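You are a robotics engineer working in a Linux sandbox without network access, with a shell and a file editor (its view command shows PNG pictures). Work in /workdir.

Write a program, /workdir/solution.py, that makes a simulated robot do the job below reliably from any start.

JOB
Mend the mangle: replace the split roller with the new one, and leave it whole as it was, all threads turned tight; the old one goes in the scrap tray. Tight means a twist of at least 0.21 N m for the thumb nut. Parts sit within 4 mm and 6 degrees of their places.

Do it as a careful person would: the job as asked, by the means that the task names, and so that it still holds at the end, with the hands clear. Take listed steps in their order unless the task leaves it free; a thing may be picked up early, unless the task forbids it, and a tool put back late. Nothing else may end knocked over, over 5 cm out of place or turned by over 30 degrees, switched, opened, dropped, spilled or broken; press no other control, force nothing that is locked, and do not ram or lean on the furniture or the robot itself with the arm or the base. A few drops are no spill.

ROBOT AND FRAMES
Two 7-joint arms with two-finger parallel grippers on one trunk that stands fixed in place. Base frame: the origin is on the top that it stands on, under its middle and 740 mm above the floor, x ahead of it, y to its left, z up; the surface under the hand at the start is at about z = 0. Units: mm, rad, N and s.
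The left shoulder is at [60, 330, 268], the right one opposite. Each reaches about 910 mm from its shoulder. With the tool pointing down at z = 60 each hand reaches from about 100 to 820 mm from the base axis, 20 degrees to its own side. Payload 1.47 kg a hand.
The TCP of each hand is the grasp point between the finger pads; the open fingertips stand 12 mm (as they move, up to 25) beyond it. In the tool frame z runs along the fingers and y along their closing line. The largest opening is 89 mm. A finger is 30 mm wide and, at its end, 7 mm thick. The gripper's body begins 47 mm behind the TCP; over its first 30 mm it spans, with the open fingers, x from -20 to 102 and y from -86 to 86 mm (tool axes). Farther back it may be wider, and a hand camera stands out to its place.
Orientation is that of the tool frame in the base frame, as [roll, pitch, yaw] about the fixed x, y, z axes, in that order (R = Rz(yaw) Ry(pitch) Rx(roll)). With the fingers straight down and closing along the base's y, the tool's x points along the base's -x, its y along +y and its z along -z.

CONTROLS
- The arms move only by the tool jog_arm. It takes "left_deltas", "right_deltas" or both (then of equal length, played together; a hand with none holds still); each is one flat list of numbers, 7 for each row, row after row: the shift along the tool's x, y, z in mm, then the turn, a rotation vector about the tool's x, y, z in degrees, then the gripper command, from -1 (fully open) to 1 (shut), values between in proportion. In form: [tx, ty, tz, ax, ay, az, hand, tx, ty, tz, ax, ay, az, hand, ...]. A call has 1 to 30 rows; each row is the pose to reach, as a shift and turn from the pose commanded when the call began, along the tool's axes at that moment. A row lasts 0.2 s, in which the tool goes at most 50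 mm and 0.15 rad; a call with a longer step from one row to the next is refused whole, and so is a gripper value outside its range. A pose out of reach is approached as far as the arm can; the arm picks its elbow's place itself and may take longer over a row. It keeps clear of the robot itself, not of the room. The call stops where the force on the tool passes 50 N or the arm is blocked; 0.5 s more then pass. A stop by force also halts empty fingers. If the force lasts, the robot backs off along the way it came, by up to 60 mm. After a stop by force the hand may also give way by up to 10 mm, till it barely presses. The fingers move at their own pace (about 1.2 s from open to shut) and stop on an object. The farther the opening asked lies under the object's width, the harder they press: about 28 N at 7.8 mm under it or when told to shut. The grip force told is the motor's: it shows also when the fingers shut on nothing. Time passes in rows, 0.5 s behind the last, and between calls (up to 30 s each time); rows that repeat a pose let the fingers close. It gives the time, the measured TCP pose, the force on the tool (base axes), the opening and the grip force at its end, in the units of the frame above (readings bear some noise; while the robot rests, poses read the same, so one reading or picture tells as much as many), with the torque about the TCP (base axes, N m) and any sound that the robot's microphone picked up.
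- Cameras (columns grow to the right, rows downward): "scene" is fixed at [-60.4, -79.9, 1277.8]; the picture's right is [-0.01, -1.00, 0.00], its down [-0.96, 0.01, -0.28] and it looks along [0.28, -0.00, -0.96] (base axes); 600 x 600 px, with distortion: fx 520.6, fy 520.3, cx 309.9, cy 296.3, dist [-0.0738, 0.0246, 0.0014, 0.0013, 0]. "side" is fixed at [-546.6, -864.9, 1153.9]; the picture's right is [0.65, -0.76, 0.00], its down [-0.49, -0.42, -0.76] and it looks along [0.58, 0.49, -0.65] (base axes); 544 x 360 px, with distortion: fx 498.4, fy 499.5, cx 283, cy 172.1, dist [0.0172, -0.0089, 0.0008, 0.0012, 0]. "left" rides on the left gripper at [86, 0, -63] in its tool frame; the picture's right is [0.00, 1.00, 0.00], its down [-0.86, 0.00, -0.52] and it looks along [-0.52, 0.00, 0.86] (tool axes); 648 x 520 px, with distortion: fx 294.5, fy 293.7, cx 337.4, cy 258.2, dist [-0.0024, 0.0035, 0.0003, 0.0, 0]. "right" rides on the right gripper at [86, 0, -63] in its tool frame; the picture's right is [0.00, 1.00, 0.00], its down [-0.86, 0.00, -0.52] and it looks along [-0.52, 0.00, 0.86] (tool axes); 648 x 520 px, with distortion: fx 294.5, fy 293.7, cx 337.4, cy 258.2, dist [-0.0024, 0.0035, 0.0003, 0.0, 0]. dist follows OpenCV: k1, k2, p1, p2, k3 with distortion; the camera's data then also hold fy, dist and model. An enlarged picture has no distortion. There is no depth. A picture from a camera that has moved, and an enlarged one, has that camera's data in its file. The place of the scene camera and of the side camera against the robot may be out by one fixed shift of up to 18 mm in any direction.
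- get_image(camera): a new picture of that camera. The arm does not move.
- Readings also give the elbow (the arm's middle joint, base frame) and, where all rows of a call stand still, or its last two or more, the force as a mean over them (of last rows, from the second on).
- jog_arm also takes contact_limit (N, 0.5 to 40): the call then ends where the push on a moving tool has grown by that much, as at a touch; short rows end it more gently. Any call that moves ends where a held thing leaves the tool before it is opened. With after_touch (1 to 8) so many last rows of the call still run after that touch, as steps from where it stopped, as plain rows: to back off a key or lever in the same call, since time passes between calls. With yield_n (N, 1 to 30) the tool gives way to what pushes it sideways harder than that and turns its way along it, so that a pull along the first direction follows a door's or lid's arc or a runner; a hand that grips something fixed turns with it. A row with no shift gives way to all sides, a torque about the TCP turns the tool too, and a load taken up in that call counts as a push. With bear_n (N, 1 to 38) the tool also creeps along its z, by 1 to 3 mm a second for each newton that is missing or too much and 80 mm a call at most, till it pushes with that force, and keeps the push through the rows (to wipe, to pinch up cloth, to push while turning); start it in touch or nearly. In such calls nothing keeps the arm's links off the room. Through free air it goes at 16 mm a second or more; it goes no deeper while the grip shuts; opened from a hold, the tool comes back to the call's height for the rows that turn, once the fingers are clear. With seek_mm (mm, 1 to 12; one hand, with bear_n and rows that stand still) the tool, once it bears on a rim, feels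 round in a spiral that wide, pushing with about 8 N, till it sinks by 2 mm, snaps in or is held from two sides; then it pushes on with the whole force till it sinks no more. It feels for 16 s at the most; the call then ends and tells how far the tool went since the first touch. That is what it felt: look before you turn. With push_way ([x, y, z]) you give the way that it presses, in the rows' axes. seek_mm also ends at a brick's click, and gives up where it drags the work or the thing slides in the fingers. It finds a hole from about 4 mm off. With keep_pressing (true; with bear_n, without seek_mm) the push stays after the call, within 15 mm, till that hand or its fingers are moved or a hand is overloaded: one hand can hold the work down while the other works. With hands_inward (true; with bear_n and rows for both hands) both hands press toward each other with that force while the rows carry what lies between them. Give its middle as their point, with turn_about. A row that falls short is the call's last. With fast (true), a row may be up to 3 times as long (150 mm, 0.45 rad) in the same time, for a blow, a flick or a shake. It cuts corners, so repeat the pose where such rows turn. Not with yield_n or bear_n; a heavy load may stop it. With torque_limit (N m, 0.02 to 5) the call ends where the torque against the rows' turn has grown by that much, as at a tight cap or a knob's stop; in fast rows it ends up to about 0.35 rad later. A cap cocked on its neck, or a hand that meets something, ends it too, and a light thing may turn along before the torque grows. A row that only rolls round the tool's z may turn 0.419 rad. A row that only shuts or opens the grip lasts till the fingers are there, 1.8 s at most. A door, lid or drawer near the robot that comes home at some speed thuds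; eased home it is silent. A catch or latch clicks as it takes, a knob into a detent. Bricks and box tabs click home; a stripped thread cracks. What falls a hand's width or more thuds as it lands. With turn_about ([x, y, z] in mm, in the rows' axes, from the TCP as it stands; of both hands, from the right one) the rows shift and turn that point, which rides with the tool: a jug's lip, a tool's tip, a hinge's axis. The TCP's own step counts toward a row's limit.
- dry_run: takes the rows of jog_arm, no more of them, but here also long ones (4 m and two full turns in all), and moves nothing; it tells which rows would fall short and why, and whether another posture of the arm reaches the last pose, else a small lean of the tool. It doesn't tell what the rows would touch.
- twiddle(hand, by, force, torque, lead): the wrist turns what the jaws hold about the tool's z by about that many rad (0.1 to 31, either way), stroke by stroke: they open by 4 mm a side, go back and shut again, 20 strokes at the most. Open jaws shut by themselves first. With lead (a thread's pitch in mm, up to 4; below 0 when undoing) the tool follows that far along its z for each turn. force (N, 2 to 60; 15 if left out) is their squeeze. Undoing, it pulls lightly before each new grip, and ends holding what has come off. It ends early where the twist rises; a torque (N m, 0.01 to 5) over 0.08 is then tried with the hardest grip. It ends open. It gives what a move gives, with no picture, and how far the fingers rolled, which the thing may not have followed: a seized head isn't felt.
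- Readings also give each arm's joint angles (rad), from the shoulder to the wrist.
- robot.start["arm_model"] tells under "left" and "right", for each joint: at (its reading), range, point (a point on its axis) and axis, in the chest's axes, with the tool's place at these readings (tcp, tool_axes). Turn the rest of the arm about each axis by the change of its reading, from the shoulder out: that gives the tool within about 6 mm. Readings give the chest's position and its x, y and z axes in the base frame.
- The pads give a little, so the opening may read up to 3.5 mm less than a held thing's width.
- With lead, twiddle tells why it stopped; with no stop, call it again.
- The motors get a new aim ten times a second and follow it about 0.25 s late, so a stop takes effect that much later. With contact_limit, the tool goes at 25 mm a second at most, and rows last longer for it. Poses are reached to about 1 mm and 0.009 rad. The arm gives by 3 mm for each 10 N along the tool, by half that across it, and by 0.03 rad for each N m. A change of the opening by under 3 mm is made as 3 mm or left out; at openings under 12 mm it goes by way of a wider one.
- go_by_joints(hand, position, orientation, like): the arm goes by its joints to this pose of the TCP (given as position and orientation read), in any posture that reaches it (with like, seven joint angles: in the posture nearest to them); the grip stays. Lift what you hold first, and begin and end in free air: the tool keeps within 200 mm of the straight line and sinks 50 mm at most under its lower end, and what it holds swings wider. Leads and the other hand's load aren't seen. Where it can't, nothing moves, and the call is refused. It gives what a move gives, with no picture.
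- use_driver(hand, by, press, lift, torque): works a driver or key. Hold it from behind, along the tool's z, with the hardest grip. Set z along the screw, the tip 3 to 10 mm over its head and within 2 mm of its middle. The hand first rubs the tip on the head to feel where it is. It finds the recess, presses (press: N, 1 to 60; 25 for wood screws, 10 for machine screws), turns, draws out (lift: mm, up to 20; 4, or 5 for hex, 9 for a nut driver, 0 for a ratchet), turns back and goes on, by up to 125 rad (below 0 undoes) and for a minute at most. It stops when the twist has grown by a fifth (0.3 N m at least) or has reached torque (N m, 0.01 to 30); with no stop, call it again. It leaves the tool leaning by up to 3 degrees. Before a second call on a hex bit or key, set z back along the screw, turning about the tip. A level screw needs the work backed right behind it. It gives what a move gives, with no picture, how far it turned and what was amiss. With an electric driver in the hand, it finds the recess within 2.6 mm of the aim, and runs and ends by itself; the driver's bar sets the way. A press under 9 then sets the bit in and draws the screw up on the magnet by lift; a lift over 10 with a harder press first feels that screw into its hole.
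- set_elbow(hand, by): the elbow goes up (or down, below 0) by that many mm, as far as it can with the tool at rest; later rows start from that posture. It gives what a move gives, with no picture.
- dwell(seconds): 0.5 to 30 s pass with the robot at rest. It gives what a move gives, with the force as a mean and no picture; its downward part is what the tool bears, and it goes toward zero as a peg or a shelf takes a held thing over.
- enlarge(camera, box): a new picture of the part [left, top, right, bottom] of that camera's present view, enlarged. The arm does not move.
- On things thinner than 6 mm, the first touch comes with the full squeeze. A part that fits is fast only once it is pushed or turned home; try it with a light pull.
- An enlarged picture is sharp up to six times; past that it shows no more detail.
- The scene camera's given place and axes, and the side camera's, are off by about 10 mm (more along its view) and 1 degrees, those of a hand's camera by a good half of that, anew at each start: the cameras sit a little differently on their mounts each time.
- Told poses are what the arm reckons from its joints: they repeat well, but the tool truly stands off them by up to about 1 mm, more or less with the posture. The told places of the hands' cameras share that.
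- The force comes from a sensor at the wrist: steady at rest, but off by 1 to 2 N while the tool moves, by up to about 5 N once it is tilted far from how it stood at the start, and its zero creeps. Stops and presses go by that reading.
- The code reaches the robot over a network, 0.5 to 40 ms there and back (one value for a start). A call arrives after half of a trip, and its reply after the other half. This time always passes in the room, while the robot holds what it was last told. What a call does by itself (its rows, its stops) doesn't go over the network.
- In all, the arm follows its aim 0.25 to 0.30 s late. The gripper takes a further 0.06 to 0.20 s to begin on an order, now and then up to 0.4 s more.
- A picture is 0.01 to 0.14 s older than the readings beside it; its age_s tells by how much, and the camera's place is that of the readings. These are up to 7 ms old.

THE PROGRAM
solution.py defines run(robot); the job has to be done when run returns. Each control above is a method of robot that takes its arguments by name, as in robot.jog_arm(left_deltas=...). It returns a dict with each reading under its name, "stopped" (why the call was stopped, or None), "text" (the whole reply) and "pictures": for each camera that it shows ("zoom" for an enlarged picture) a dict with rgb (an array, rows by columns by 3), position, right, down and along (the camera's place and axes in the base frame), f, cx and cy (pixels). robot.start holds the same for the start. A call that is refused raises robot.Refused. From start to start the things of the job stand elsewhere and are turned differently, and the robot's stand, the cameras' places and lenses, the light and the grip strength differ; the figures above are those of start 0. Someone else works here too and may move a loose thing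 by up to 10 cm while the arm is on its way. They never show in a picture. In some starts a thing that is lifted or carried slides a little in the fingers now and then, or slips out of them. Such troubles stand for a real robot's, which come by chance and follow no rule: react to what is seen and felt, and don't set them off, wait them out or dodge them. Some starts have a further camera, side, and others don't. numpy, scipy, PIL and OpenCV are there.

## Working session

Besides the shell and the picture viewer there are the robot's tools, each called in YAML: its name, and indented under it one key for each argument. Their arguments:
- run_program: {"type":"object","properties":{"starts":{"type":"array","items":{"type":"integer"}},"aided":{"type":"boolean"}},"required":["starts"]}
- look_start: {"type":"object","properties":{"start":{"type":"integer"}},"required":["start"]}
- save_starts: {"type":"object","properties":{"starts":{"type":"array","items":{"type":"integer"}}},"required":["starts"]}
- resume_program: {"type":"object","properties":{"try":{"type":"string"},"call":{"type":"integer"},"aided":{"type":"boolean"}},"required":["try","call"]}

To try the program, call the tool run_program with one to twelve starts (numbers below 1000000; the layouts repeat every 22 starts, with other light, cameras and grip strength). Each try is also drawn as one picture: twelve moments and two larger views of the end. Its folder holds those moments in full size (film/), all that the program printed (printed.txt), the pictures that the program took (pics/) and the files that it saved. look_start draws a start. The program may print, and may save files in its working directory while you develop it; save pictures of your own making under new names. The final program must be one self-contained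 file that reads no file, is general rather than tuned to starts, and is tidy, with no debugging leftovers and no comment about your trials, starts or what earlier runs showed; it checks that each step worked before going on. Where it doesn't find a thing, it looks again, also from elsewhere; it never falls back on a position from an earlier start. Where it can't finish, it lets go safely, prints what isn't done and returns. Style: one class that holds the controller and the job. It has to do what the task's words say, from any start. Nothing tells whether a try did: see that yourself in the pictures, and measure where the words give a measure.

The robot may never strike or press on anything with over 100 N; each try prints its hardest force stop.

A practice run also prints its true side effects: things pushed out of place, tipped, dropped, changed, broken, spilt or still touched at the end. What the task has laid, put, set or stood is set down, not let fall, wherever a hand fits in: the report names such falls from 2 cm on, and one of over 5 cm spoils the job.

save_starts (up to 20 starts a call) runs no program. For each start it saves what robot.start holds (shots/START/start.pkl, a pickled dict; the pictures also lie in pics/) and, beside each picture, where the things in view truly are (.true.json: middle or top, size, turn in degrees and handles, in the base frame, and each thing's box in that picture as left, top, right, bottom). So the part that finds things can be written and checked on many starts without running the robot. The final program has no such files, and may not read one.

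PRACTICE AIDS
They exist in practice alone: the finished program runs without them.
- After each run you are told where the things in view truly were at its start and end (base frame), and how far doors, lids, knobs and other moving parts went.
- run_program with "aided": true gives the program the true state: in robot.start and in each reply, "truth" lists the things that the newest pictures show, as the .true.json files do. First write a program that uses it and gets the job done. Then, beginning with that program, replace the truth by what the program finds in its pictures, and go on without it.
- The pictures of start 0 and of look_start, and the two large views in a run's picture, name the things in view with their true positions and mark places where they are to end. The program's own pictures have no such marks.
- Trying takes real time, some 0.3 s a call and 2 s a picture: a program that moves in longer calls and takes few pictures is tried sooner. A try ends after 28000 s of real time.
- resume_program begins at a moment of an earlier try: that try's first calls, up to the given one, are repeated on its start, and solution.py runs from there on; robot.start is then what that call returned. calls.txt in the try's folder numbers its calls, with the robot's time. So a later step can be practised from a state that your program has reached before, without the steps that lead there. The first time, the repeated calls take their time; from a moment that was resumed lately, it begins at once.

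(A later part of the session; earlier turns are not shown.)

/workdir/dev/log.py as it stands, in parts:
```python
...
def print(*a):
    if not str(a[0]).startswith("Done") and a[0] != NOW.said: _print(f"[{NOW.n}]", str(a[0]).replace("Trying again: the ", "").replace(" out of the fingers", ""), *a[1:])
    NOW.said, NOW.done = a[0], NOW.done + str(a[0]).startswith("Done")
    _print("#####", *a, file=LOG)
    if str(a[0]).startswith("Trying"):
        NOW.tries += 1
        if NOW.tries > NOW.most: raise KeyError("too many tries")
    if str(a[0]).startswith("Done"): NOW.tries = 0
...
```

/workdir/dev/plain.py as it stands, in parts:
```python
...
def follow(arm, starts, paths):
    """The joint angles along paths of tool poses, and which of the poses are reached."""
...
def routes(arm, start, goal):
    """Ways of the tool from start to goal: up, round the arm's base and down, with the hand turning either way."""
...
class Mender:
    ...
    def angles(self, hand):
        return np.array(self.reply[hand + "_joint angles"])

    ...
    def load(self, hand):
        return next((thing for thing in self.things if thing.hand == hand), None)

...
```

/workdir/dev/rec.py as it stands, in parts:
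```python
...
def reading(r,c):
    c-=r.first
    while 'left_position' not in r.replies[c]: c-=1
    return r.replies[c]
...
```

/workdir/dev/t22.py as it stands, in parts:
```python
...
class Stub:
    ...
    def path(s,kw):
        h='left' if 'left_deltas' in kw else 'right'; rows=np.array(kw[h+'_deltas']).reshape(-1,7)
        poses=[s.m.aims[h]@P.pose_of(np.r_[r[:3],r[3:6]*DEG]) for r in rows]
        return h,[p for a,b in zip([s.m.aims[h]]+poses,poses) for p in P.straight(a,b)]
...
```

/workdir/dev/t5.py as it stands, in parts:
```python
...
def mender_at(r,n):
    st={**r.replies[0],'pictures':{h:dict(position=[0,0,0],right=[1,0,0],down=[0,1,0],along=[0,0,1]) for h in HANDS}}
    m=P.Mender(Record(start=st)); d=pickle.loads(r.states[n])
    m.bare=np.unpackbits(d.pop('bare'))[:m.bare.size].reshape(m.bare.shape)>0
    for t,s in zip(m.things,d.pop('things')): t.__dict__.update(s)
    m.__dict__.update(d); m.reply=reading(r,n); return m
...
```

```bash
cd /workdir && cat dev/lg.sh; W=260 dev/lg.sh 039_start170 405 445
```

```text
#!/bin/bash
# lg.sh TRY FROM TO [grep -v pattern]
awk -v a=$2 -v b=$3 '/^[0-9]+ /{n=$1} n>=a && n<=b' $(ls $1/log.txt /workdir/runs/$1*/log.txt 2>/dev/null) | grep -v "truth\|dry_\|get_ \|fit fitted${4:+\|$4}" | sed -E 's/jog_ //; s/\[[-0-9., ]*\] (.*)->/\1->/; s/contact_limit/cl/; s/torque_limit/tl/; s/, /,/g; s/ +/ /g' | cut -c1-${W:-170}
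 fit measure_load NUT [405] (594.4 -64.8 254.0 | -0.1 0.2 -165.5) moved [-0.03 -0.07 0.63] [-0.03 0.09 -0. ] share 1.00 n 58
 fit measure_load NUT [405] (594.5 -64.8 254.0 | -0.1 1.0 -165.5) moved [-0.2 -0.06 0.63] [-0.06 0.88 -0. ] share 1.00 n 58
 fit measure_load NUT [405] (594.5 -64.8 254.0 | -0.1 1.0 -165.5) moved [-0.18 -0.06 0.65] [-0.06 0.86 -0. ] share 1.00 n 58
 fit measure_mangle FRAME [405] (483.1 -113.9 -0.2 | 0.1 -0.1 14.7) moved [ 0.69 -0.01 -0.19] [ 0.12 -0.12 0.19] share 0.94 n 270
 mangle (482.5 -114.1 -0.0 | 0.0 -0.0 14.5) seen True mount [-1.05 -0.45 -6.22] [0.05 0.24 0.38]
406 t693 L feel_in>move 1r -> [594.1,-65.0,281.6] (-0.0 0.1 -165.6) F[0.0,0.2,-0.2] T[-0.05,0.0,0.0] w29.6 
407 t694 L feel_in>move 2r -> [593.3,-64.1,264.4] (0.2 -0.4 -165.4) F[0.7,0.1,-0.4] T[-0.05,0.09,-0.01] w29.6 
408 t695 L feel_in>lower 10r {'cl': 4} -> [593.8,-65.1,261.7] (0.1 -0.4 -165.5) F[0.0,0.3,1.1] T[-0.03,0.05,0.01] w29.6 STOP 5 
409 t700 L refit>feel_in 1r {'bear_n': 6,'seek_mm': 3} -> [593.6,-63.3,251.4] (0.3 -0.2 -165.5) F[-0.53,-0.07,4.0] T[-0.11,0.09,-0.01] w29.6 STOP 1 (left hand): it sank and bears again,or is held from two sides; the commanded pose is now the measured one
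412 t701 L screw_on>stroke 3r {'tl': 0.1} -> [593.6,-63.4,251.2] (0.2 -0.1 150.5) F[0.4,-1.0,0.4] T[0.0,0.06,-0.01] w29.6 
413 t710 L screw_on>stroke 30r {'tl': 0.1} -> [593.6,-63.5,249.9] (0.1 0.0 150.2) F[0.1,0.3,0.6] T[-0.08,0.03,-0.02] w29.6 
414 t718 L screw_on>stroke 30r {'tl': 0.1} -> [593.4,-63.5,251.2] (-0.1 0.0 150.2) F[0.9,-0.2,3.2] T[-0.06,0.04,0.03] w29.9 
415 t726 L screw_on>stroke 30r {'tl': 0.1} -> [593.2,-63.3,249.9] (-0.0 0.0 150.6) F[0.8,0.1,3.1] T[-0.01,0.06,-0.03] w29.9 
416 t735 L screw_on>stroke 30r {'tl': 0.1} -> [593.1,-63.2,247.2] (0.1 0.0 150.0) F[-1.6,-0.7,0.7] T[0.01,0.11,-0.01] w29.9 
417 t744 L screw_on>stroke 30r {'tl': 0.1} -> [593.5,-63.5,247.1] (0.1 0.0 150.4) F[0.3,0.1,0.8] T[0.04,0.05,-0.03] w29.9 
418 t752 L screw_on>stroke 30r {'tl': 0.1} -> [593.0,-63.3,245.2] (0.1 -0.1 150.2) F[-2.6,-0.3,0.4] T[-0.03,0.03,0.0] w29.9 
419 t756 L screw_on>stroke 10r {'tl': 0.1} -> [593.3,-63.5,246.0] (0.0 0.0 150.4) F[0.7,0.6,0.5] T[-0.09,0.09,-0.01] w29.1 
420 t762 L screw_on>stroke 25r {'tl': 0.1} -> [593.4,-63.3,245.5] (0.1 -0.3 -164.1) F[0.0,-0.3,0.4] T[0.03,0.02,-0.02] w29.9 STOP 18 (left hand): the torque grew by the amount asked; the commanded pose is now the measured one
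421 t763 L screw_on>tighten 4r -> [593.7,-63.6,245.0] (0.1 -0.3 -146.7) F[0.3,0.1,0.3] T[-0.03,0.03,-0.01] w40.0 
422 t764 L tighten>grip 1r -> [593.5,-63.6,245.0] (0.0 -0.4 -146.7) F[0.04,0.35,0.62] T[0.0,0.04,-0.03] w29.1 
423 t765 L screw_on>tighten 1r -> [593.5,-63.6,245.0] (-0.0 -0.3 -149.2) F[0.8,0.1,0.6] T[-0.01,0.09,0.09] w29.1 
424 t766 L screw_on>tighten 1r -> [593.5,-63.6,245.0] (0.0 -0.3 -152.3) F[0.1,0.2,0.5] T[0.01,0.02,0.07] w29.1 
425 t767 L screw_on>tighten 1r -> [593.5,-63.6,245.0] (0.0 -0.3 -155.0) F[-0.4,0.8,0.9] T[-0.04,0.04,0.11] w29.1 
426 t767 L screw_on>tighten 1r -> [593.5,-63.6,245.0] (0.0 -0.3 -157.6) F[0.1,0.0,0.4] T[0.02,0.13,0.18] w29.1 
427 t768 L screw_on>tighten 1r -> [593.5,-63.6,245.0] (0.0 -0.3 -160.4) F[0.2,-0.1,0.8] T[-0.02,0.07,0.19] w29.1 
428 t769 L screw_on>tighten 1r -> [593.5,-63.6,245.0] (-0.0 -0.3 -163.4) F[0.4,0.3,1.0] T[-0.04,0.12,0.19] w29.1 
429 t770 L screw_on>tighten 1r -> [593.4,-63.7,245.0] (-0.0 -0.3 -166.1) F[0.4,-0.2,0.4] T[-0.07,0.06,0.23] w29.1 
430 t770 L screw_on>tighten 1r -> [593.5,-63.6,245.0] (-0.0 -0.3 -169.0) F[0.0,-0.3,0.5] T[-0.05,0.0,0.24] w28.9 
431 t771 L screw_on>tighten 1r -> [593.7,-63.6,245.0] (-0.0 -0.3 -171.6) F[0.3,-0.5,0.6] T[-0.03,0.06,0.36] w28.9 
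432 t772 L screw_on>tighten 1r -> [593.8,-63.6,245.0] (0.1 -0.3 -174.6) F[0.5,0.0,0.5] T[-0.07,0.06,0.38] w28.9 
433 t773 L withdraw>grip 1r -> [593.8,-63.6,244.9] (0.1 -0.3 -175.2) F[0.39,-0.11,0.53] T[0.0,0.08,-0.01] w42.1 
434 t774 L withdraw>move 3r -> [592.8,-62.4,299.9] (0.3 -0.2 -175.2) F[0.7,-0.3,0.7] T[0.01,0.11,-0.02] w42.1 TEXT left hand out of reach,approached as far as the arm can: row 3 (row 3: the arm is stretched; short by 26.0 mm and 0.0 rad)
##### Trying again: the left arm fell short of its way.
435 t775 L back_off>grip 1r -> [592.5,-62.3,299.0] (0.1 -0.2 -175.2) F[0.74,0.16,0.58] T[-0.06,0.11,-0.02] w42.1 
##### Trying again: the left arm finds no way aside.
437 t776 L back_off>grip 1r -> [592.5,-62.3,299.1] (0.1 -0.2 -175.2) F[0.78,0.14,0.62] T[-0.06,0.09,-0.02] w42.1 
##### Trying again: the left arm finds no way aside.
439 t777 L back_off>grip 1r -> [592.5,-62.3,299.1] (0.1 -0.2 -175.2) F[0.78,0.12,0.58] T[-0.04,0.12,-0.02] w42.1 
##### Trying again: the left arm finds no way aside.
441 t778 L back_off>grip 1r -> [592.5,-62.3,299.1] (0.1 -0.2 -175.2) F[0.76,0.12,0.62] T[-0.04,0.1,-0.02] w42.1 
##### Trying again: the left arm finds no way aside.
443 t779 L back_off>grip 1r -> [592.5,-62.3,299.1] (0.1 -0.2 -175.2) F[0.76,0.11,0.64] T[-0.05,0.11,-0.02] w42.1 
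##### Trying again: the left arm finds no way aside.
 Traceback (most recent call last):
 File "solution.py",line 2107,in bring
 chances = 2 * self.take(part,place)
 ~~~~~~~~~^^^^^^^^^^^^^
 File "solution.py",line 1766,in take
 taking,tool = self.approach(part,place)
 ~~~~~~~~~~~~~^^^^^^^^^^^^^
 File "solution.py",line 1740,in approach
 if any(self.go(hand,start,chain,part) for start in (*peeks,chain[0])):
 ~~~^^^^^^^^^^^^^^^^^^^^^^^^^^^^^^^^^^^^^^^^^^^^^^^^^^^^^^^^^^^^^^^^^^^
 File "solution.py",line 1740,in <genexpr>
 if any(self.go(hand,start,chain,part) for start in (*peeks,chain[0])):
 ~~~~~~~^^^^^^^^^^^^^^^^^^^^^^^^^^
 File "solution.py",line 1316,in go
 self.step_aside(OTHER[hand])
 ~~~~~~~~~~~~~~~^^^^^^^^^^^^^
 File "solution.py",line 1355,in step_aside
 raise RuntimeError(f"the {hand} arm finds no way aside")
RuntimeError: the left arm finds no way aside

During handling of the above exception,another exception occurred:

Traceback (most recent call last):
 File "solution.py",line 2252,in run
 body(NOW.mender)
 ~~~~^^^^^^^^^^^^
 File "solution.py",line 2248,in body
 def body(m): m.mend()
 ~~~~~~^^
 File "solution.py",line 2130,in mend
 self.bring(*steps[0][:2])
 ~~~~~~~~~~^^^^^^^^^^^^^^^
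 File "solution.py",line 2118,in bring
 print(f"Trying again: {snag}.")
 ~~~~~^^^^^^^^^^^^^^^^^^^^^^^^^^
 File "solution.py",line 2171,in print
 if NOW.tries > NOW.most: raise KeyError("too many tries")
 ^^^^^^^^^^^^^^^^^^^^^^^^^^^^^^^^
KeyError: 'too many tries'

##### ABORT KeyError: 'too many tries'
##### steps 13/14 cpu 53
```

View /workdir/runs/039_start170/film.png

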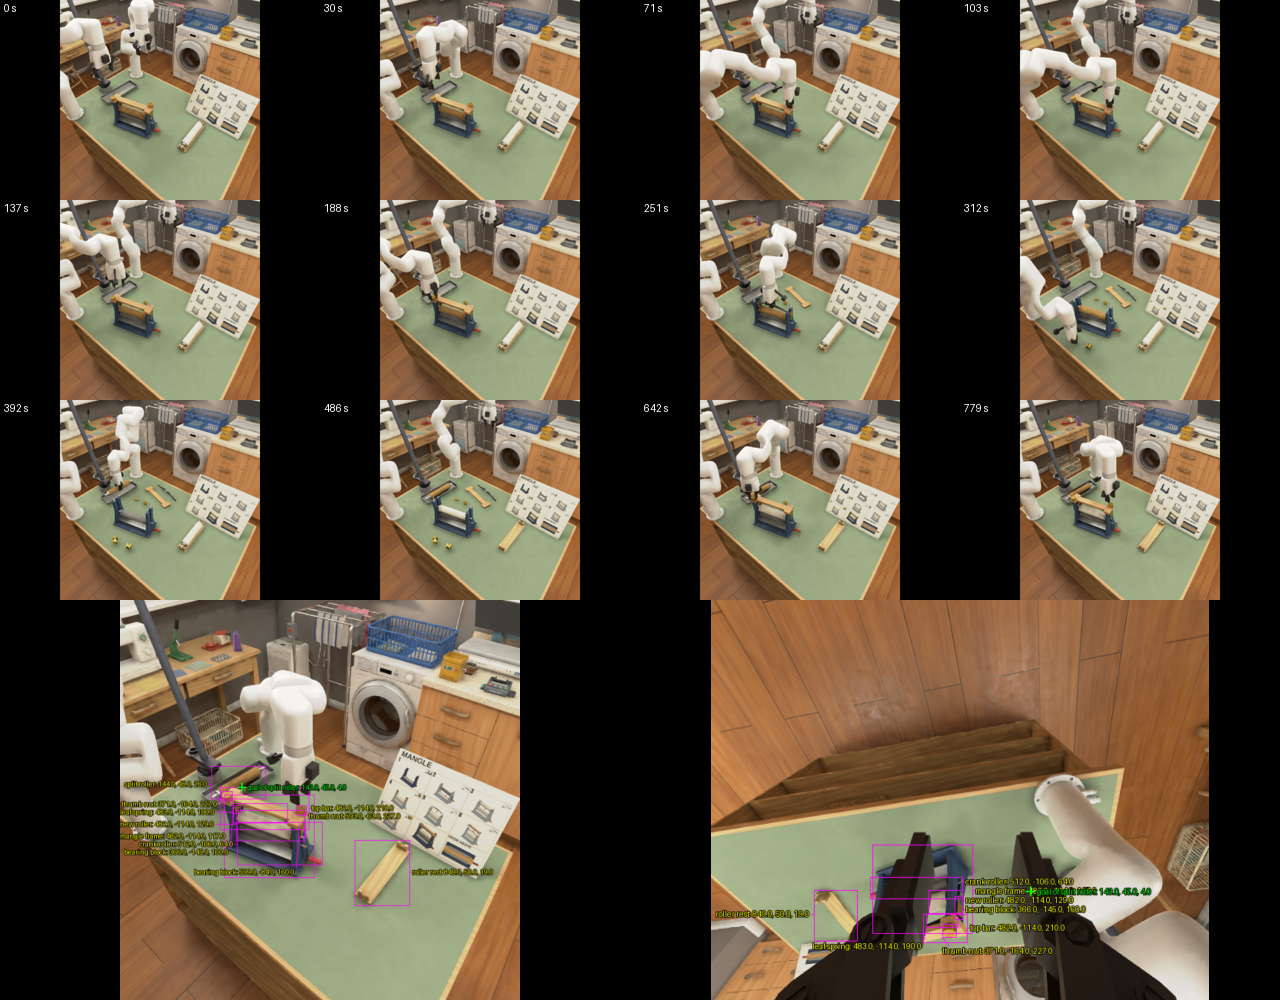

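```bash
cd /workdir && cat src/40_arms.py; cat dev/t5.py | head -60; grep -n "dry_" runs/039_start170/log.txt | tail -8 | cut -c1-400
```

```text
# ----------------------------------------------------------------------------------------------- arms

# Capsules round the right arm with its joints at zero, from the shoulder; the left arm is its mirror image.
LINK_CAPSULES = ((0, (0, 0, -215), (0, 0, 0), 54), (1, (0, 0, 0), (0, 80, 0), 54), (1, (0, 85, 0), (0, 85, 125), 48),
                 (1, (0, 40, 125), (0, 0, 125), 48), (1, (0, 0, 175), (0, 0, 225), 48), (2, (52, 10, 293), (52, -80, 293), 52),
                 (3, (26, -90, 330), (-25, -90, 400), 46), (3, (-25, -45, 400), (-25, 0, 400), 48),
                 (3, (-25, 0, 450), (-25, 0, 500), 47), (4, (-25, -55, 555), (-25, -65, 635), 42),
                 (5, (-25, 15, 635), (-101, 0, 625), 45), (5, (-101, 0, 670), (-101, 0, 720), 44))
SWIVELS = (0.0, 0.7, -0.7, 1.3, -1.3)
MAST_CAPSULES = (((0, 0, 30), (0, 0, 60), 52), ((-70, 0, 110), (60, 0, 110), 34), ((-10, 0, 135), (-165, 0, 650), 29),
                 ((-140, 0, 720), (-100, 0, 830), 90))


def balls_along(start, end, radius):
    count = math.ceil(math.dist(start, end) / (1.1 * radius)) + 1
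    return [(*centre, radius) for centre in np.linspace(start, end, count)]


def hand_balls(opening):
    """Rows of x, y, z, radius that cover the gripper and its camera, in the tool's frame."""
    half, tip = opening / 2, fingertip(opening)
    balls = [(0, 0, -128, 40), (0, 0, -67, 20), (86, 0, -64, 17), (74, 0, -92, 14), (58, 0, -120, 14)]
    for side in (1, -1):
        balls += [(0, side * 18, -100, 36), (0, side * 30, -67, 20), (0, side * (half + 22), tip - 70, 20)]
        balls += [(x, side * (half + 7), tip - 38, 8) for x in (-8, 8)]
        balls += [(x, side * (half + 3.5), tip - back, 3.5) for x in (-11.5, 0, 11.5) for back in (3.5, 18)]
    return np.array(balls)


def link_poses(arm, angles):
    """For rows of joint angles: how each of the seven links has moved from where it is with all joints at zero."""
    angles = np.asarray(angles, float)[..., None, None]
    links = np.eye(4) + np.sin(angles) * arm.twists + (1 - np.cos(angles)) * (arm.twists @ arm.twists)
    for joint in range(1, 7):
        links[..., joint, :, :] = links[..., joint - 1, :, :] @ links[..., joint, :, :]
    return links


def twists_of(points, axes):
    twists = np.zeros((7, 4, 4))
    for twist, point, axis in zip(twists, points, axes):
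        twist[:3, :3] = cross_matrix(axis)
        twist[:3, 3] = np.cross(point, axis)
    return twists


def arm_of(model, chest):
    """The robot's own arm model, turned back to where all joints stand at zero."""
    points, axes = moved(chest, model["point"]), np.array(model["axis"], float) @ chest[:3, :3].T
    axes /= np.linalg.norm(axes, axis=1)[:, None]
    tool = shift(*model["tcp"])
    tool[:3, :3] = Rotation.from_matrix(np.array(model["tool_axes"]).T).as_matrix()
    links = link_poses(Record(twists=twists_of(points, axes)), -np.array(model["at"]))
    points = np.array([moved(link, point) for link, point in zip(links, points)])
    axes = np.einsum("nij,nj->ni", links[:, :3, :3], axes)
    mirror = round(axes[0, 2])
    balls = np.array([(link, *ball) for link, *capsule in LINK_CAPSULES for ball in balls_along(*capsule)])
    balls[:, 1:4] = balls[:, 1:4] * (1, mirror, 1) + points[1]
    limits = np.array(model["range"], float).T + [[0.06], [-0.06]]
    limits[0, 3] = 0.62  # short of the stretched elbow
    return Record(points=points, axes=axes, twists=twists_of(points, axes), tool=links[6] @ chest @ tool, limits=limits,
                  shoulder=points[1], mirror=mirror, balls=balls)


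def arm_balls(arm, angles, carried):
    """The balls of an arm at rows of joint angles, with the carried ones that are given in the tool's frame."""
    balls = np.r_[arm.balls, np.c_[np.full(len(carried), 6), moved(arm.tool, carried[:, :3]), carried[:, 3]]]
    links, owners = link_poses(arm, angles), balls[:, 0].astype(int)
    centres = [balls[owners == link, 1:4] @ np.swapaxes(links[..., link, :3, :3], -1, -2) + links[..., link, None, :3, 3]
               for link in range(7)]
    return Record(centres=np.concatenate(centres, axis=-2), radii=balls[:, 4], links=owners)


def room_to_boxes(centres, radii, boxes, pose):
    """Distance from balls to the nearest of some boxes; it is exact only where it is small."""
    def distance(points, low, high):
        return np.linalg.norm(np.maximum(np.maximum(low - points, points - high), 0), axis=-1)

    local = moved(inverse(pose), centres)
    room = distance(local, boxes[:, 0].min(0), boxes[:, 1].max(0))
    near = room - radii < 40
    room[near] = distance(local[near][:, None], boxes[:, 0], boxes[:, 1]).min(1)
    return room - radii


def room_to_balls(centres, radii, others, other_radii):
    """Least distance between two sets of balls, for each row of them."""
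    squares = (centres ** 2).sum(-1)[..., None] + (others ** 2).sum(-1)[..., None, :] - 2 * centres @ np.swapaxes(others, -1, -2)
    return (np.sqrt(np.maximum(squares, 0)) - radii[:, None] - other_radii).min((-1, -2))


def step_towards(arm, angles, goals):
    """One step of least joint motion, as the robot takes it, and whether the goals were all but reached before it."""
    links = link_poses(arm, angles)
    tools = links[:, 6] @ arm.tool
    axes = np.einsum("njab,jb->nja", links[:, :, :3, :3], arm.axes)
    points = np.einsum("njab,jb->nja", links[:, :, :3, :3], arm.points) + links[:, :, :3, 3]
    slopes = np.concatenate([np.cross(axes, tools[:, None, :3, 3] - points) / 300, axes], axis=2)
    turns = Rotation.from_matrix(goals[:, :3, :3] @ np.swapaxes(tools[:, :3, :3], 1, 2)).as_rotvec()
    miss = np.c_[(goals[:, :3, 3] - tools[:, :3, 3]) / 300, turns]
    step = (slopes @ np.linalg.solve(np.swapaxes(slopes, 1, 2) @ slopes + 1e-4 * np.eye(6), miss[..., None]))[..., 0]
    step *= 0.4 / np.maximum(np.abs(step).max(1, keepdims=True), 0.4)
    return angles + step, np.abs(miss).max(1) < 0.01


def within_limits(arm, angles):
    return ((angles > arm.limits[0]) & (angles < arm.limits[1])).all(-1)


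def follow(arm, starts, paths):
    """The joint angles along paths of tool poses, and which of the poses are reached."""
    longest = max(map(len, paths))
    paths = np.array([[*path, *[path[-1]] * (longest - len(path))] for path in paths])
    angles, trace = np.broadcast_to(starts, (len(paths), 7)), []
    for goals in np.swapaxes(paths, 0, 1):
        for _ in range(3):
            angles, reached = step_towards(arm, angles, goals)
        trace.append((angles, reached & within_limits(arm, angles)))
    return [np.stack(column, axis=1) for column in zip(*trace)]


def postures(arm, goals, swivel):
    """Elbow-up joint angles for tool poses, with the elbow swung sideways by about the swivel, and which are reached."""
    goals = np.array(goals)
    angles = np.tile([0.0, 0.0, 0.0, 1.6, 0.0, 1.54, 0.0], (len(goals), 1))
    angles[:, 0] = arm.mirror * np.arctan2(goals[:, 1, 3] - arm.shoulder[1], goals[:, 0, 3] - arm.shoulder[0]) + swivel
    angles[:, 2] = -swivel
    rolls = np.swapaxes(link_poses(arm, angles)[:, 6] @ arm.tool, 1, 2) @ goals
    angles[:, 6] = np.arctan2(rolls[:, 1, 0], rolls[:, 0, 0]) * (arm.axes[6] @ arm.tool[:3, 2])
    for _ in range(12):
        angles, reached = step_towards(arm, angles, goals)
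    angles[:, 6] = wrapped(angles[:, 6])
    return angles, reached & within_limits(arm, angles)


def awkwardness(arm, angles):
    """About how many seconds of detour it is worth to avoid a posture."""
    spare = np.minimum(angles - arm.limits[0], arm.limits[1] - angles).min(-1)
    bent_back = np.clip(0.25 - angles[..., 5], 0, 0.5)
    return 2.5 * np.maximum(np.abs(angles[..., 2]) - 0.5, 0) ** 2 + 8 * np.maximum(0.3 - spare, 0) + 40 * bent_back


def routes(arm, start, goal):
    """Ways of the tool from start to goal: up, round the arm's base and down, with the hand turning either way."""
    offsets = np.array([start[:2, 3], goal[:2, 3]]) - arm.shoulder[:2]
    radii, bearings = np.hypot(*offsets.T), np.arctan2(offsets[:, 1], offsets[:, 0])
    change = Rotation.from_matrix(goal[:3, :3] @ start[:3, :3].T)
    yaw = wrapped(2 * math.atan2(*change.as_quat()[2:]))
    lean = (Rotation.from_rotvec(-yaw * UP) * change).as_rotvec()
    length = math.hypot(radii[1] - radii[0], radii.max() * (bearings[1] - bearings[0]))
    lowest = max(start[2, 3], goal[2, 3])
    found = []
    levels = {max(lowest, level) for level in (0, 170, 335, 400)}
    spans = ((0, 1), (0.3, 0.7), (0, 0.3), (0.7, 1), (0, 0.6), (0.4, 1))
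    for height, (up, down), swing in itertools.product(levels, spans, (yaw, yaw - math.copysign(2 * math.pi, yaw))):
        knots = np.array([(0, start[2, 3]), (up, height), (down, height), (1, goal[2, 3])])
        stops = [knots[-1:]]
        for a, b in zip(knots[-2::-1], knots[:0:-1]):
            share, rise = b - a
            rows = max(math.hypot(share * length, rise) / 44, share * (abs(swing) + np.linalg.norm(lean)) / 0.14)
            stops.insert(0, np.linspace(a, b, math.ceil(rows), endpoint=False))
        shares, heights = np.concatenate([knots[:1], np.concatenate(stops)[1:-1], knots[-1:]])[1:].T
        path = np.tile(np.eye(4), (len(shares), 1, 1))
        spins = Rotation.from_rotvec(np.outer(shares, swing * UP)) * Rotation.from_rotvec(np.outer(shares, lean))
        radius, bearing = np.interp(shares, (0, 1), radii), np.interp(shares, (0, 1), bearings)
        path[:, :3, :3] = spins.as_matrix() @ start[:3, :3]
        path[:, :3, 3] = np.c_[arm.shoulder[0] + radius * np.cos(bearing), arm.shoulder[1] + radius * np.sin(bearing), heights]
        found.append(list(path))
    return found


import sys,time; sys.path.insert(0,'/workdir/dev')
import rec, pickle, plain as P
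from rec import *
def mender_at(r,n):
    st={**r.replies[0],'pictures':{h:dict(position=[0,0,0],right=[1,0,0],down=[0,1,0],along=[0,0,1]) for h in HANDS}}
    m=P.Mender(Record(start=st)); d=pickle.loads(r.states[n])
    m.bare=np.unpackbits(d.pop('bare'))[:m.bare.size].reshape(m.bare.shape)>0
    for t,s in zip(m.things,d.pop('things')): t.__dict__.update(s)
    m.__dict__.update(d); m.reply=reading(r,n); return m
def view_at(r,m,c):
    h=r.replies[c-r.first]['kw']['camera']; m.reply=reading(r,c); return m.view(h,{'pictures':{h:loadpic(r.files[c,h])}})
def brief(pose): return "(%.1f %.1f %.1f | %.1f %.1f %.1f)"%(*pose[:3,3],*Rotation.from_matrix(pose[:3,:3]).as_euler("xyz",degrees=True))
def verbose():
    f=P.fit_pose
    def g(*a,**k):
        fit=f(*a,**k); print('     fit',brief(fit.pose),'%.2f'%fit.share,fit.count); return fit
    P.fit_pose=g
if __name__=='__main__':
    import warnings; warnings.simplefilter('ignore')
    r=load('014'); verbose()
    for c in (169,177,179,181,184):
        m=mender_at(r,176); v=view_at(r,m,c); t=time.time(); b=m.things[9]
        print(c,m.find(b,[v],150),brief(b.pose),'%.1f s'%(time.time()-t))
603:403 t0 cpu0.6 L dry_ way_to>in_reach 10 rows ok
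615:410 t0 L dry_ swing>in_reach 26 rows ok
616:411 t0 L dry_ swing>in_reach 4 rows ok
642:436 t0 L dry_ back_off>in_reach 3 rows SHORT left hand would fall short: row 1, 2, 3 (row 1: the arm is stretched; short by 22.0 mm and 0.0 rad; no clear posture reaches the last pose from here; it does with the tool turned by [-0.524, -0.035, 0.0] rad about the base axes)
645:438 t0 L dry_ back_off>in_reach 3 rows SHORT left hand would fall short: row 1, 2, 3 (row 1: the arm is stretched; short by 22.0 mm and 0.0 rad; no clear posture reaches the last pose from here; it does with the tool turned by [-0.524, -0.035, 0.0] rad about the base axes)
648:440 t0 L dry_ back_off>in_reach 3 rows SHORT left hand would fall short: row 1, 2, 3 (row 1: the arm is stretched; short by 22.0 mm and 0.0 rad; no clear posture reaches the last pose from here; it does with the tool turned by [-0.524, -0.035, 0.0] rad about the base axes)
651:442 t0 L dry_ back_off>in_reach 3 rows SHORT left hand would fall short: row 1, 2, 3 (row 1: the arm is stretched; short by 22.0 mm and 0.0 rad; no clear posture reaches the last pose from here; it does with the tool turned by [-0.524, -0.035, 0.0] rad about the base axes)
654:444 t0 L dry_ back_off>in_reach 3 rows SHORT left hand would fall short: row 1, 2, 3 (row 1: the arm is stretched; short by 22.0 mm and 0.0 rad; no clear posture reaches the last pose from here; it does with the tool turned by [-0.524, -0.035, 0.0] rad about the base axes)
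```

```bash
cd /workdir && W=220 dev/lg.sh 039_start170 155 190; cat src/00_head.py
```

```text
155 t313 R withdraw>grip 1r -> [495.6,-300.5,56.2] (0.2 0.1 -135.4) F[0.39,-0.09,-0.01] T[0.01,0.06,0.0] w40.8 
156 t315 R withdraw>move 3r -> [494.7,-300.2,135.8] (0.3 0.2 -135.4) F[0.4,0.1,-0.3] T[-0.03,0.07,0.01] w40.8 
##### Done: take off the second bearing block.
158 t320 R approach>go 21r -> [483.0,-112.9,220.0] (-0.1 0.1 14.4) F[0.2,-0.2,-0.1] T[0.02,0.04,0.0] w55.6 
 fit measure_mangle FRAME [159] (482.9 -114.1 0.1 | 0.1 -0.2 14.4) moved [ 0.32 -0.38 0.13] [ 0.06 -0.18 -0.06] share 0.95 n 571
 mangle (482.6 -113.9 -0.0 | 0.0 -0.0 14.5) seen True mount [-0.86 1.22 4.4 ] [-0.01 -0.07 0.15]
161 t321 R take>move 2r -> [482.8,-113.9,188.8] (-0.1 0.1 14.3) F[0.5,-0.3,-0.2] T[0.06,0.07,0.02] w55.6 
162 t323 R take>move 10r {'cl': 5} -> [482.3,-114.2,139.8] (-0.1 0.1 14.3) F[0.3,-0.3,-0.1] T[0.06,0.06,0.01] w55.6 
163 t325 R take>grip 1r -> [481.9,-114.5,140.2] (-0.1 0.0 14.3) F[-0.13,-0.61,0.78] T[-0.01,0.0,0.06] w43.7 
164 t329 R rise>move 17r {'cl': 14.0} -> [482.3,-114.1,226.1] (-0.1 0.1 14.3) F[0.5,-0.3,-5.9] T[0.03,0.06,-0.01] w43.7 
165 t330 R rise>move 3r -> [482.0,-114.1,286.9] (-0.1 0.2 14.3) F[0.3,-0.5,-6.1] T[0.04,0.07,0.01] w43.7 
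167 t334 R carry>go 11r -> [217.0,76.5,227.4] (0.1 -0.1 85.4) F[0.8,-0.3,-5.8] T[0.03,0.11,0.02] w43.7 
 fit measure_load ROLLER [168] (217.1 76.4 215.8 | 0.1 -0.2 85.5) moved [-0.13 -0.1 0.38] [-0. -0.09 0.14] share 0.80 n 102
 fit measure_load ROLLER [168] (217.0 75.3 215.7 | 0.1 -0.3 85.5) moved [-1.25 -0.12 0.35] [ 0. -0.14 0.14] share 0.80 n 102
 fit measure_load ROLLER [168] (216.9 74.5 215.7 | 0.1 -0.3 85.5) moved [-1.98 -0.13 0.34] [ 0. -0.15 0.15] share 0.81 n 102
 find scrap tray True 150 [168] (144.6 68.2 0.0 | 0.0 0.0 85.3) was (140.7 47.9 0.0 | 0.0 0.0 85.4) shares [0.92,0.9,0.89]
170 t336 R carry>go 3r -> [223.2,96.8,228.3] (0.1 -0.1 85.4) F[0.5,-0.2,-5.7] T[0.01,0.06,0.01] w43.7 
 fit measure_load ROLLER [171] (223.3 96.7 216.7 | 0.1 -0.2 85.5) moved [-0.14 -0.11 0.38] [-0. -0.1 0.14] share 0.83 n 102
 fit measure_load ROLLER [171] (223.2 95.7 216.7 | 0.1 -0.3 85.5) moved [-1.08 -0.13 0.39] [ 0. -0.15 0.14] share 0.84 n 102
 fit measure_load ROLLER [171] (223.2 95.1 216.7 | 0.1 -0.3 85.5) moved [-1.68 -0.14 0.39] [ 0. -0.16 0.14] share 0.82 n 102
 find scrap tray True 150 [171] (143.3 44.8 0.0 | 0.0 0.0 85.3) was (144.6 68.2 0.0 | 0.0 0.0 85.3) shares [0.92,0.91,0.83]
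173 t339 R carry>go 3r -> [221.5,73.3,227.9] (0.1 -0.1 85.3) F[0.2,-0.1,-5.7] T[0.0,0.05,0.01] w43.7 
 fit measure_load ROLLER [174] (221.6 73.2 216.3 | 0.1 -0.2 85.4) moved [-0.13 -0.1 0.37] [-0. -0.08 0.14] share 0.81 n 102
 fit measure_load ROLLER [174] (221.5 72.4 216.3 | 0.1 -0.2 85.4) moved [-0.94 -0.11 0.39] [ 0. -0.11 0.14] share 0.81 n 102
 fit measure_load ROLLER [174] (221.5 72.3 216.3 | 0.1 -0.2 85.4) moved [-1.05 -0.11 0.41] [ 0. -0.1 0.14] share 0.82 n 102
 find scrap tray True 150 [174] (145.2 68.1 0.0 | 0.0 0.0 85.2) was (143.3 44.8 0.0 | 0.0 0.0 85.3) shares [0.92,0.91,0.88]
176 t341 R carry>go 3r -> [223.0,96.7,227.2] (0.1 -0.1 85.4) F[0.3,-0.4,-5.7] T[0.05,0.05,0.01] w43.7 
 fit measure_load ROLLER [177] (223.1 96.6 215.6 | 0.1 -0.2 85.5) moved [-0.15 -0.1 0.35] [-0. -0.1 0.14] share 0.82 n 102
 fit measure_load ROLLER [177] (223.0 95.5 215.6 | 0.1 -0.3 85.5) moved [-1.25 -0.13 0.39] [ 0. -0.16 0.13] share 0.82 n 102
 fit measure_load ROLLER [177] (223.0 94.9 215.6 | 0.1 -0.3 85.5) moved [-1.83 -0.13 0.38] [ 0. -0.17 0.13] share 0.82 n 102
 find scrap tray True 150 [177] (143.2 44.7 0.0 | 0.0 0.0 85.3) was (145.2 68.1 0.0 | 0.0 0.0 85.2) shares [0.89,0.81,0.72]
##### Trying again: the split roller can't be aimed at its place.
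179 t343 R bring>back_off 3r -> [223.2,96.4,302.3] (0.1 0.0 85.3) F[0.5,-0.4,-5.6] T[0.03,0.06,-0.01] w43.7 
181 t345 R carry>go 4r -> [221.0,72.9,228.1] (-0.3 0.2 85.3) F[0.4,-0.1,-5.4] T[0.0,0.07,0.01] w43.7 
 fit measure_load ROLLER [182] (221.1 72.7 216.5 | -0.3 0.2 85.4) moved [-0.11 -0.1 0.38] [-0. -0.07 0.12] share 0.84 n 102
 fit measure_load ROLLER [182] (221.1 72.0 216.5 | -0.3 0.1 85.4) moved [-0.87 -0.1 0.38] [-0. -0.1 0.12] share 0.82 n 102
 fit measure_load ROLLER [182] (221.1 71.8 216.5 | -0.3 0.1 85.4) moved [-1.08 -0.11 0.41] [-0. -0.11 0.12] share 0.81 n 102
 find scrap tray True 150 [182] (144.7 67.7 0.0 | 0.0 0.0 85.2) was (143.2 44.7 0.0 | 0.0 0.0 85.3) shares [0.9,0.86,0.85]
184 t348 R carry>go 3r -> [222.5,96.4,227.5] (0.1 0.1 85.2) F[0.3,-0.3,-5.6] T[0.04,0.04,-0.01] w43.7 
 fit measure_load ROLLER [185] (222.6 96.2 215.9 | 0.1 0.0 85.3) moved [-0.15 -0.1 0.35] [-0. -0.09 0.13] share 0.80 n 102
 fit measure_load ROLLER [185] (222.5 95.3 215.9 | 0.1 -0.0 85.3) moved [-1.07 -0.13 0.42] [ 0. -0.15 0.13] share 0.79 n 102
 fit measure_load ROLLER [185] (222.5 95.4 216.0 | 0.1 -0.0 85.3) moved [-1. -0.13 0.45] [ 0. -0.13 0.12] share 0.78 n 102
 find scrap tray True 150 [185] (143.1 44.1 0.0 | 0.0 0.0 85.2) was (144.7 67.7 0.0 | 0.0 0.0 85.2) shares [0.91,0.9,0.89]
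187 t350 R carry>go 3r -> [220.5,73.1,228.1] (0.1 0.1 85.2) F[0.2,-0.1,-5.6] T[0.01,0.04,0.0] w43.7 
 fit measure_load ROLLER [188] (220.6 73.0 216.5 | 0.1 0.1 85.3) moved [-0.11 -0.1 0.38] [-0. -0.06 0.12] share 0.80 n 102
 fit measure_load ROLLER [188] (220.5 72.4 216.5 | 0.1 0.0 85.3) moved [-0.62 -0.12 0.42] [ 0. -0.09 0.12] share 0.81 n 102
 fit measure_load ROLLER [188] (220.5 71.8 216.5 | 0.1 0.0 85.3) moved [-1.23 -0.11 0.38] [-0. -0.1 0.12] share 0.85 n 102
 find scrap tray True 150 [188] (144.4 67.6 0.0 | 0.0 0.0 85.2) was (143.1 44.1 0.0 | 0.0 0.0 85.2) shares [0.92,0.89,0.78]
190 t353 R carry>go 3r -> [221.9,96.3,227.8] (-0.2 -0.1 85.2) F[0.3,-0.6,-5.6] T[0.08,0.05,0.01] w43.7 
"""Mend the mangle: strip it from the top, change the split roller, build it up again.

Lengths are in mm and angles in rad. Poses are 4 x 4 matrices in the robot's base frame. Parts are found
by fitting their shapes to the edges in the hand cameras' pictures; the arms' ways are tried on a model
of the robot and the table before they are driven.
"""
import itertools
import math
from types import SimpleNamespace as Record

import cv2
import numpy as np
from scipy.optimize import least_squares
from scipy.spatial import ConvexHull
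from scipy.spatial.transform import Rotation

DEG = math.pi / 180
HANDS = ("left", "right")
OTHER = {"left": "right", "right": "left"}
UP = np.array([0.0, 0.0, 1.0])


# ---------------------------------------------------------------------------------------------- poses

def shift(x=0.0, y=0.0, z=0.0):
    pose = np.eye(4)
    pose[:3, 3] = x, y, z
    return pose


def turn(x=0.0, y=0.0, z=0.0):
    """Pose of a rotation vector."""
    pose = np.eye(4)
    pose[:3, :3] = cv2.Rodrigues(np.array([x, y, z], float))[0]
    return pose


def inverse(pose):
    back = np.eye(4)
    back[:3, :3] = pose[:3, :3].T
    back[:3, 3] = -pose[:3, :3].T @ pose[:3, 3]
    return back


def pose_of(six):
    return shift(*six[:3]) @ turn(*six[3:])


def six_of(pose):
    return np.concatenate([pose[:3, 3], Rotation.from_matrix(pose[:3, :3]).as_rotvec()])


def moved(pose, points):
    return np.asarray(points, float) @ pose[:3, :3].T + pose[:3, 3]


def raised(pose, by):
    return shift(z=by) @ pose


def heading(pose):
    return math.atan2(pose[1, 0], pose[0, 0])


def tilt(pose):
    return math.acos(np.clip(pose[2, 2], -1, 1))


def wrapped(angle):
    return (angle + math.pi) % (2 * math.pi) - math.pi


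def upright(x, y, z, yaw):
    return shift(x, y, z) @ turn(z=yaw)


def hanging(x, y, z, yaw):
    """Tool pose with the fingers straight down and the camera's side towards the heading yaw."""
    return upright(x, y, z, yaw) @ turn(x=math.pi)


def gap(a, b):
    """Distance and angle between two poses."""
    six = six_of(inverse(a) @ b)
    return np.linalg.norm(six[:3]), np.linalg.norm(six[3:])


def between(start, goal, share, turn_share):
    six = six_of(inverse(start) @ goal)
    return start @ pose_of(np.r_[six[:3] * share, six[3:] * turn_share])


def straight(start, goal, step=45.0):
    """Poses along the straight way from start to goal, each within one row of the one before."""
    six = six_of(inverse(start) @ goal)
    count = max(1, math.ceil(np.linalg.norm(six[:3]) / step), math.ceil(np.linalg.norm(six[3:]) / 0.14))
    return [start @ pose_of(six * (index + 1) / count) for index in range(count)]


def adjoint(pose):
    """Carries a small shift and turn from a pose's own axes into the axes that the pose is given in."""
    rotation = pose[:3, :3]
    return np.block([[rotation, cross_matrix(pose[:3, 3]) @ rotation], [np.zeros((3, 3)), rotation]])


def cross_matrix(v):
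    return np.array([[0, -v[2], v[1]], [v[2], 0, -v[0]], [-v[1], v[0], 0]])
```

```bash
cd /workdir && cat > /tmp/d1.py <<'E'
import sys; sys.path.insert(0,'/workdir/dev')
import warnings; warnings.simplefilter('ignore')
from t5 import *
np.set_printoptions(precision=2,suppress=True,linewidth=200)
r=load('039_start170')
m=mender_at(r,437)
h='left'; arm=m.arms[h]
print(m.angles(h), arm.limits)
for n in (404,406,412,433,434): print(n, reading(r,n)['left_joint angles'])
paths=P.routes(arm,m.aims[h],m.waiting_poses[h])
a,ok=P.follow(arm,m.angles(h),paths)
for i in range(len(paths)): print(i,len(paths[i]),''.join('1' if x else '0' for x in ok[i][:len(paths[i])]), a[i,:4,3])
E
python3 /tmp/d1.py; cat dev/crop.py | head -30; sed -n 1,118p src/20_things.py
```

```text
[ 0.56  0.99  0.42  0.36 -0.35  1.83 -2.35] [[-2.99 -1.96 -2.99  0.62 -2.99 -1.6  -2.99]
 [ 2.99  2.    2.99  3.1   2.99  3.05  2.99]]
404 [0.471, 0.864, 0.459, 0.658, -0.347, 1.667, -2.143]
406 [0.471, 0.862, 0.459, 0.66, -0.347, 1.667, -2.143]
412 [0.365, 0.826, 0.586, 0.859, -0.414, 1.552, -2.859]
433 [0.396, 0.806, 0.497, 0.887, -0.347, 1.518, -2.283]
434 [0.555, 0.986, 0.421, 0.354, -0.354, 1.826, -2.354]
0 29 00000000000000000000000000000 [0.76 0.36 0.76 0.36]
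1 39 000000000000000000000000000000000000000 [0.76 0.36 0.76 0.36]
2 27 000000000000000000000000000 [0.19 0.14 0.1  0.08]
3 36 000000000000000000000000000000000000 [0.2  0.14 0.11 0.08]
4 30 000000000000000000000000000000 [0.76 0.36 0.76 0.36]
5 40 0000000000000011111111111111111111111111 [0.76 0.36 0.76 0.36]
6 26 00000000000000000000000000 [ 0.07 -0.06 -0.16 -0.23]
7 36 000000000000000000000000000000000000 [ 0.11 -0.   -0.08 -0.15]
8 29 00000000000000000000000000000 [0.76 0.36 0.76 0.36]
9 39 000000000000000000000000000000000000000 [0.76 0.36 0.76 0.36]
10 26 00000000000000000000000000 [ 0.13  0.04 -0.02 -0.08]
11 35 00000000000000000000000000000000000 [ 0.15  0.07  0.   -0.05]
"""crop.py RUN X,Y,Z RADIUS_MM call... : crops round a world point, with the best fit of that call drawn"""
import sys; sys.path.insert(0,'/workdir/dev')
from rec import *
r=load(sys.argv[1]); p=np.array(eval(sys.argv[2]),float); R=float(sys.argv[3]); ims=[]; S=220
for c in map(int,sys.argv[4:]):
    (cc,h),=[k for k in r.files if k[0]==c]; v=view_of(loadpic(r.files[cc,h]))
    fs=[(f,w) for f in r.fits for w in f['views'] if w[0]==c]
    v.pose=fs[0][1][2] if fs else camera_of(loadpic(r.files[cc,h])); q,d=project(v,p); k=S/2/(R*v.lens[0,0]/d)
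    M=np.array([[k,0,S/2-k*q[0]],[0,k,S/2-k*q[1]]]); im=cv2.warpAffine(v.rgb,M,(S,S),flags=cv2.INTER_CUBIC)
    near=[(f,w) for f,w in fs if f['n']==c and np.linalg.norm(f['pose'][:3,3]-p)<R and f['name'] not in('FRAME','TRAY')]
    if near:
        f,w=max(near,key=lambda x:x[0]['share'])
        for x in w[3][w[4]]: cv2.circle(im,tuple(int(t) for t in np.rint((M@(*x,1))*16)),10,(255,0,0),-1,cv2.LINE_AA,4)
        cv2.putText(im,'%.2f'%f['share'],(60,14),0,0.5,(0,0,255),1)
    cv2.putText(im,str(c),(3,14),0,0.5,(0,0,255),1); ims.append(im)
sheet(ims,4)
def frame_shape():
    """The mangle's frame with the crank roller: x runs along the rollers, the origin lies on the table."""
    solids = [box((-140, 140), (-70, 70), (0, 12), "blue", ease=2.5), rod(22, (-99.7, 99.7), None, axis=0, at=(0, 85)),
              solid([(x, y, z) for x in (-112, 112) for y, z in ((-42, 39), (42, 39), (0, 56))], None)]
    for end in (1, -1):
        faces = (112 * end, 128 * end)
        solids.append(rod(2.95, (202, 234), None, at=(120 * end, 20 * end), sides=16))
        solids.append(solid([(x, y, z) for x in faces for y, z in ((-60, 12), (60, 12), (-42, 79), (42, 79))], "blue"))
        for side in (1, -1):
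            cheek = [(x, side * y, z) for x in faces for y in (7, 33.5) for z in (110, 199)]
            top = [(x, side * y, 202) for x in (112.4 * end, 127.6 * end) for y in (8.8, 30)]
            haunch = [(x, side * y, z) for x in faces for y, z in ((7, 79), (42, 79), (33.5, 110), (7, 110))]
            solids += [solid(cheek + top, "blue"), solid(haunch, "blue")]
    return shape(solids, 4)


def spring_shape():
    stations = [0, 11, 28, 45, 62, 80, 104, 128]
    solids = [box((-11, 11), (-7.5, 7.5), (7.4, 22.5), "grey", ease=0.5)]
    for end, (inner, outer) in itertools.product((1, -1), zip(stations[1:], stations[2:])):
        thickness = 3 * (1 + (outer <= 80) + (outer <= 45))
        solids.append(solid([(end * x, y, 12.5 * max(0, 1 - (x / 104) ** 2) + z)
                             for x in (inner, outer) for y in (-5.9, 5.9) for z in (0, thickness)], "grey"))
    return shape(solids, 2.5)


def roller_shape(colour):
    return shape([rod(22, (-99.7, 99.7), colour, axis=0), rod(15.8, (-109.5, 109.5), None, axis=0),
                  rod(6.1, (-136, 136), None, axis=0, sides=16)], 4)


def tray_walls(inner, outer, heights, corner=0):
    half = outer - corner
    return [*(box((-100 - half, 100 + half), (inner * side, outer * side), heights, None) for side in (1, -1)),
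            *(box(((100 + inner) * end, (100 + outer) * end), (-half, half), heights, None) for end in (1, -1))]


def tray_shape():
    """Only the tray's floor and rim show edges; its walls hide what is behind them."""
    form = shape([box((-151, 151), (-51, 51), (0, 5), "pale"), *tray_walls(53, 54, (25.5, 26), 6)], 5)
    form.solids += tray_walls(53, 54, (0, 25.5))
    return form


def finger_shape(opening):
    """What the fingers hide from the hand's camera, in the tool's frame."""
    half, tip = opening / 2, fingertip(opening)
    joints = ((16.5, -0.7, 8.5, -30, 1), (17, -0.7, 15, -62, -20), (20, -4, 30, -85, -48))
    fingers = [box((-x, x), (side * (half + inner), side * (half + outer)), (tip + back, tip + front))
               for x, inner, outer, back, front in joints for side in (1, -1)]
    return Record(solids=[*fingers, box((-20, 20), (-50, 50), (-60, -46))])


def fingertip(opening):
    """How far the fingertips stand beyond the TCP."""
    return math.sqrt(55 ** 2 - (opening / 2 - 9) ** 2) - 30


def kind_of(form, levels, repeat=math.pi, extra=(), tumbles=(), **facts):
    """A kind of thing. It is looked for in slices at the levels, and looks the same after a turn by repeat.
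    The boxes round its bodies, and the extra ones, are what the arms keep clear of. Its rests are the poses in
    which it can lie on the table: upright, and after each of the tumbles (degrees about its x and y)."""
    boxes = np.array([(body.corners.min(0), body.corners.max(0)) for body in (*form.solids, *extra)])
    rests = [resting(form, turn(*np.radians(tumble))) for tumble in ((0, 0), *tumbles)]
    return Record(form=form, levels=levels, repeat=repeat, boxes=boxes, rests=rests,
                  outposts=outposts_of(np.r_[form.corners, form.points]), core=inner_points(form),
                  middle=(form.corners.min(0) + form.corners.max(0)) / 2, brass=form.solids[0].colour == "brass", **facts)


# A part is gripped at its width, at the height pinch over its origin, which then lies depth beyond the TCP. The
# camera's side of the hand points to one of its headings. It enters the mangle with its origin at the height entry.
# Rough holds lie up to twice the offset beside its middle, and close along its y after each of the turns in closings.
FRAME = kind_of(frame_shape(), (6, 150, 210), extra=[box((-205, 205), (-20, 20), (15, 105))])
NUT = kind_of(shape([rod(14.9, (5, 17), "brass"), rod(8.2, (0, 5), "brass")], 2, bores=[(0, 0, 2.7)]), (11,), repeat=0,
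              tumbles=((90, 0), (180, 0)), width=30, weight=0.6, pinch=11, depth=17, headings=(0,), along=0, entry=234, play=0.5,
              closings=((0, 0), (90, 0)), offset=5)
BAR = kind_of(shape([box((-104, 104), (-18, 18), (0, 16), "wood", ease=1.75),
                     *(box((101.1 * end, 139 * end), (-33, 33), (0, 16), "wood") for end in (1, -1))],
                    3, bores=[(120, 20.8, 4.3), (-120, -20.8, 4.3)]), (8,),
              width=36, weight=1.6, pinch=8, depth=19, headings=(0, math.pi), along=32, entry=234, play=0.6,
              closings=((0, 0),), offset=30)
SPRING = kind_of(spring_shape(), (2, 8, 14), tumbles=((90, 0), (180, 0)),
                 width=15, weight=1.35, pinch=15, depth=16, headings=(0, math.pi), along=0, entry=202, play=1.2,
                 closings=((0, 0), (90, 0)), offset=28)
BLOCK = kind_of(shape([box((-9.1, 9.1), (-5.8, 5.8), (0, 43.8), "brass", ease=0.5),
                       box((-14.4, -9.1), (-14.9, 14.9), (20, 44), "brass", ease=0.5),
                       box((9.1, 14.6), (-14.9, 14.9), (20, 52), "brass", ease=0.5)], 1.5), (10, 35), repeat=2 * math.pi,
                tumbles=((90, 0), (-90, 0), (0, 90), (0, -90), (0, -161.2)), width=29, weight=1.3, pinch=38, depth=18,
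                headings=(math.pi / 2, -math.pi / 2), along=0, entry=202, play=1.2,
                closings=((0, 0), (90, 0), (0, 0, 90)), offset=8)
ROLLER = kind_of(roller_shape("pale"), (0,),
                 width=44, weight=6.0, pinch=0, depth=12, headings=(0, math.pi), along=0, entry=208, play=2.2,
                 closings=((0, 0),), offset=18)
TRAY = kind_of(tray_shape(), (3,), extra=tray_walls(50.5, 56.5, (0, 30)))
REST = kind_of(shape([box((-130, 130), (-30, 30), (0, 8), "wood"),
                      *(box((114 * end, 126 * end), (-20, 20), (8, 37), "wood") for end in (1, -1))], 5), (6,),
               extra=[box((111 * end, 129 * end), (-22, 22), (8, 38)) for end in (1, -1)])
LEAFLET = kind_of(shape([solid([(x, y + thick, z) for x in (-211, 211) for y, z in ((-97, 0), (56, 261)) for thick in (0, 2)],
                               "pale")], 8), (25, 130, 240), repeat=2 * math.pi)
LEAFLET.boxes = np.array([((-215, 0.59 * z - 102, 0), (215, 102, z + 45)) for z in range(0, 265, 45)])

STACK = (("first thumb nut", NUT, upright(120, 20, 218, 0)),
         ("second thumb nut", NUT, upright(-120, -20, 218, math.pi)),
         ("top bar", BAR, shift(z=202)),
         ("leaf spring", SPRING, shift(z=178)),
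         ("first bearing block", BLOCK, shift(120, 0, 134)),
         ("second bearing block", BLOCK, upright(-120, 0, 134, math.pi)))
ROLLER_SEAT = shift(z=128.6)
TRAY_SEAT = shift(z=26)
BLOCK_LEAN = shift(z=20) @ turn(y=-2 * DEG) @ shift(z=-20)  # swings a block's foot outward, past the roller's collar
BAR_FLIP = shift(z=16) @ turn(x=math.pi)  # the bar upside down: only its holes tell, and they miss the studs
BLOCK_FLIP = turn(z=math.pi)  # a block with its tall flange inward, where it would hold the spring up
SPRING_FLIP = shift(z=3) @ turn(x=math.pi)  # the spring upside down in its slots
SEAT_SPREAD = (1.5, 1.5, 0.7, 0.004, 0.004, 0.015)
THREAD_TURNS, THREAD_PITCH = 6.0, 1.0
TIGHT_TWIST, WANTED_TWIST = 0.21, 0.28
```

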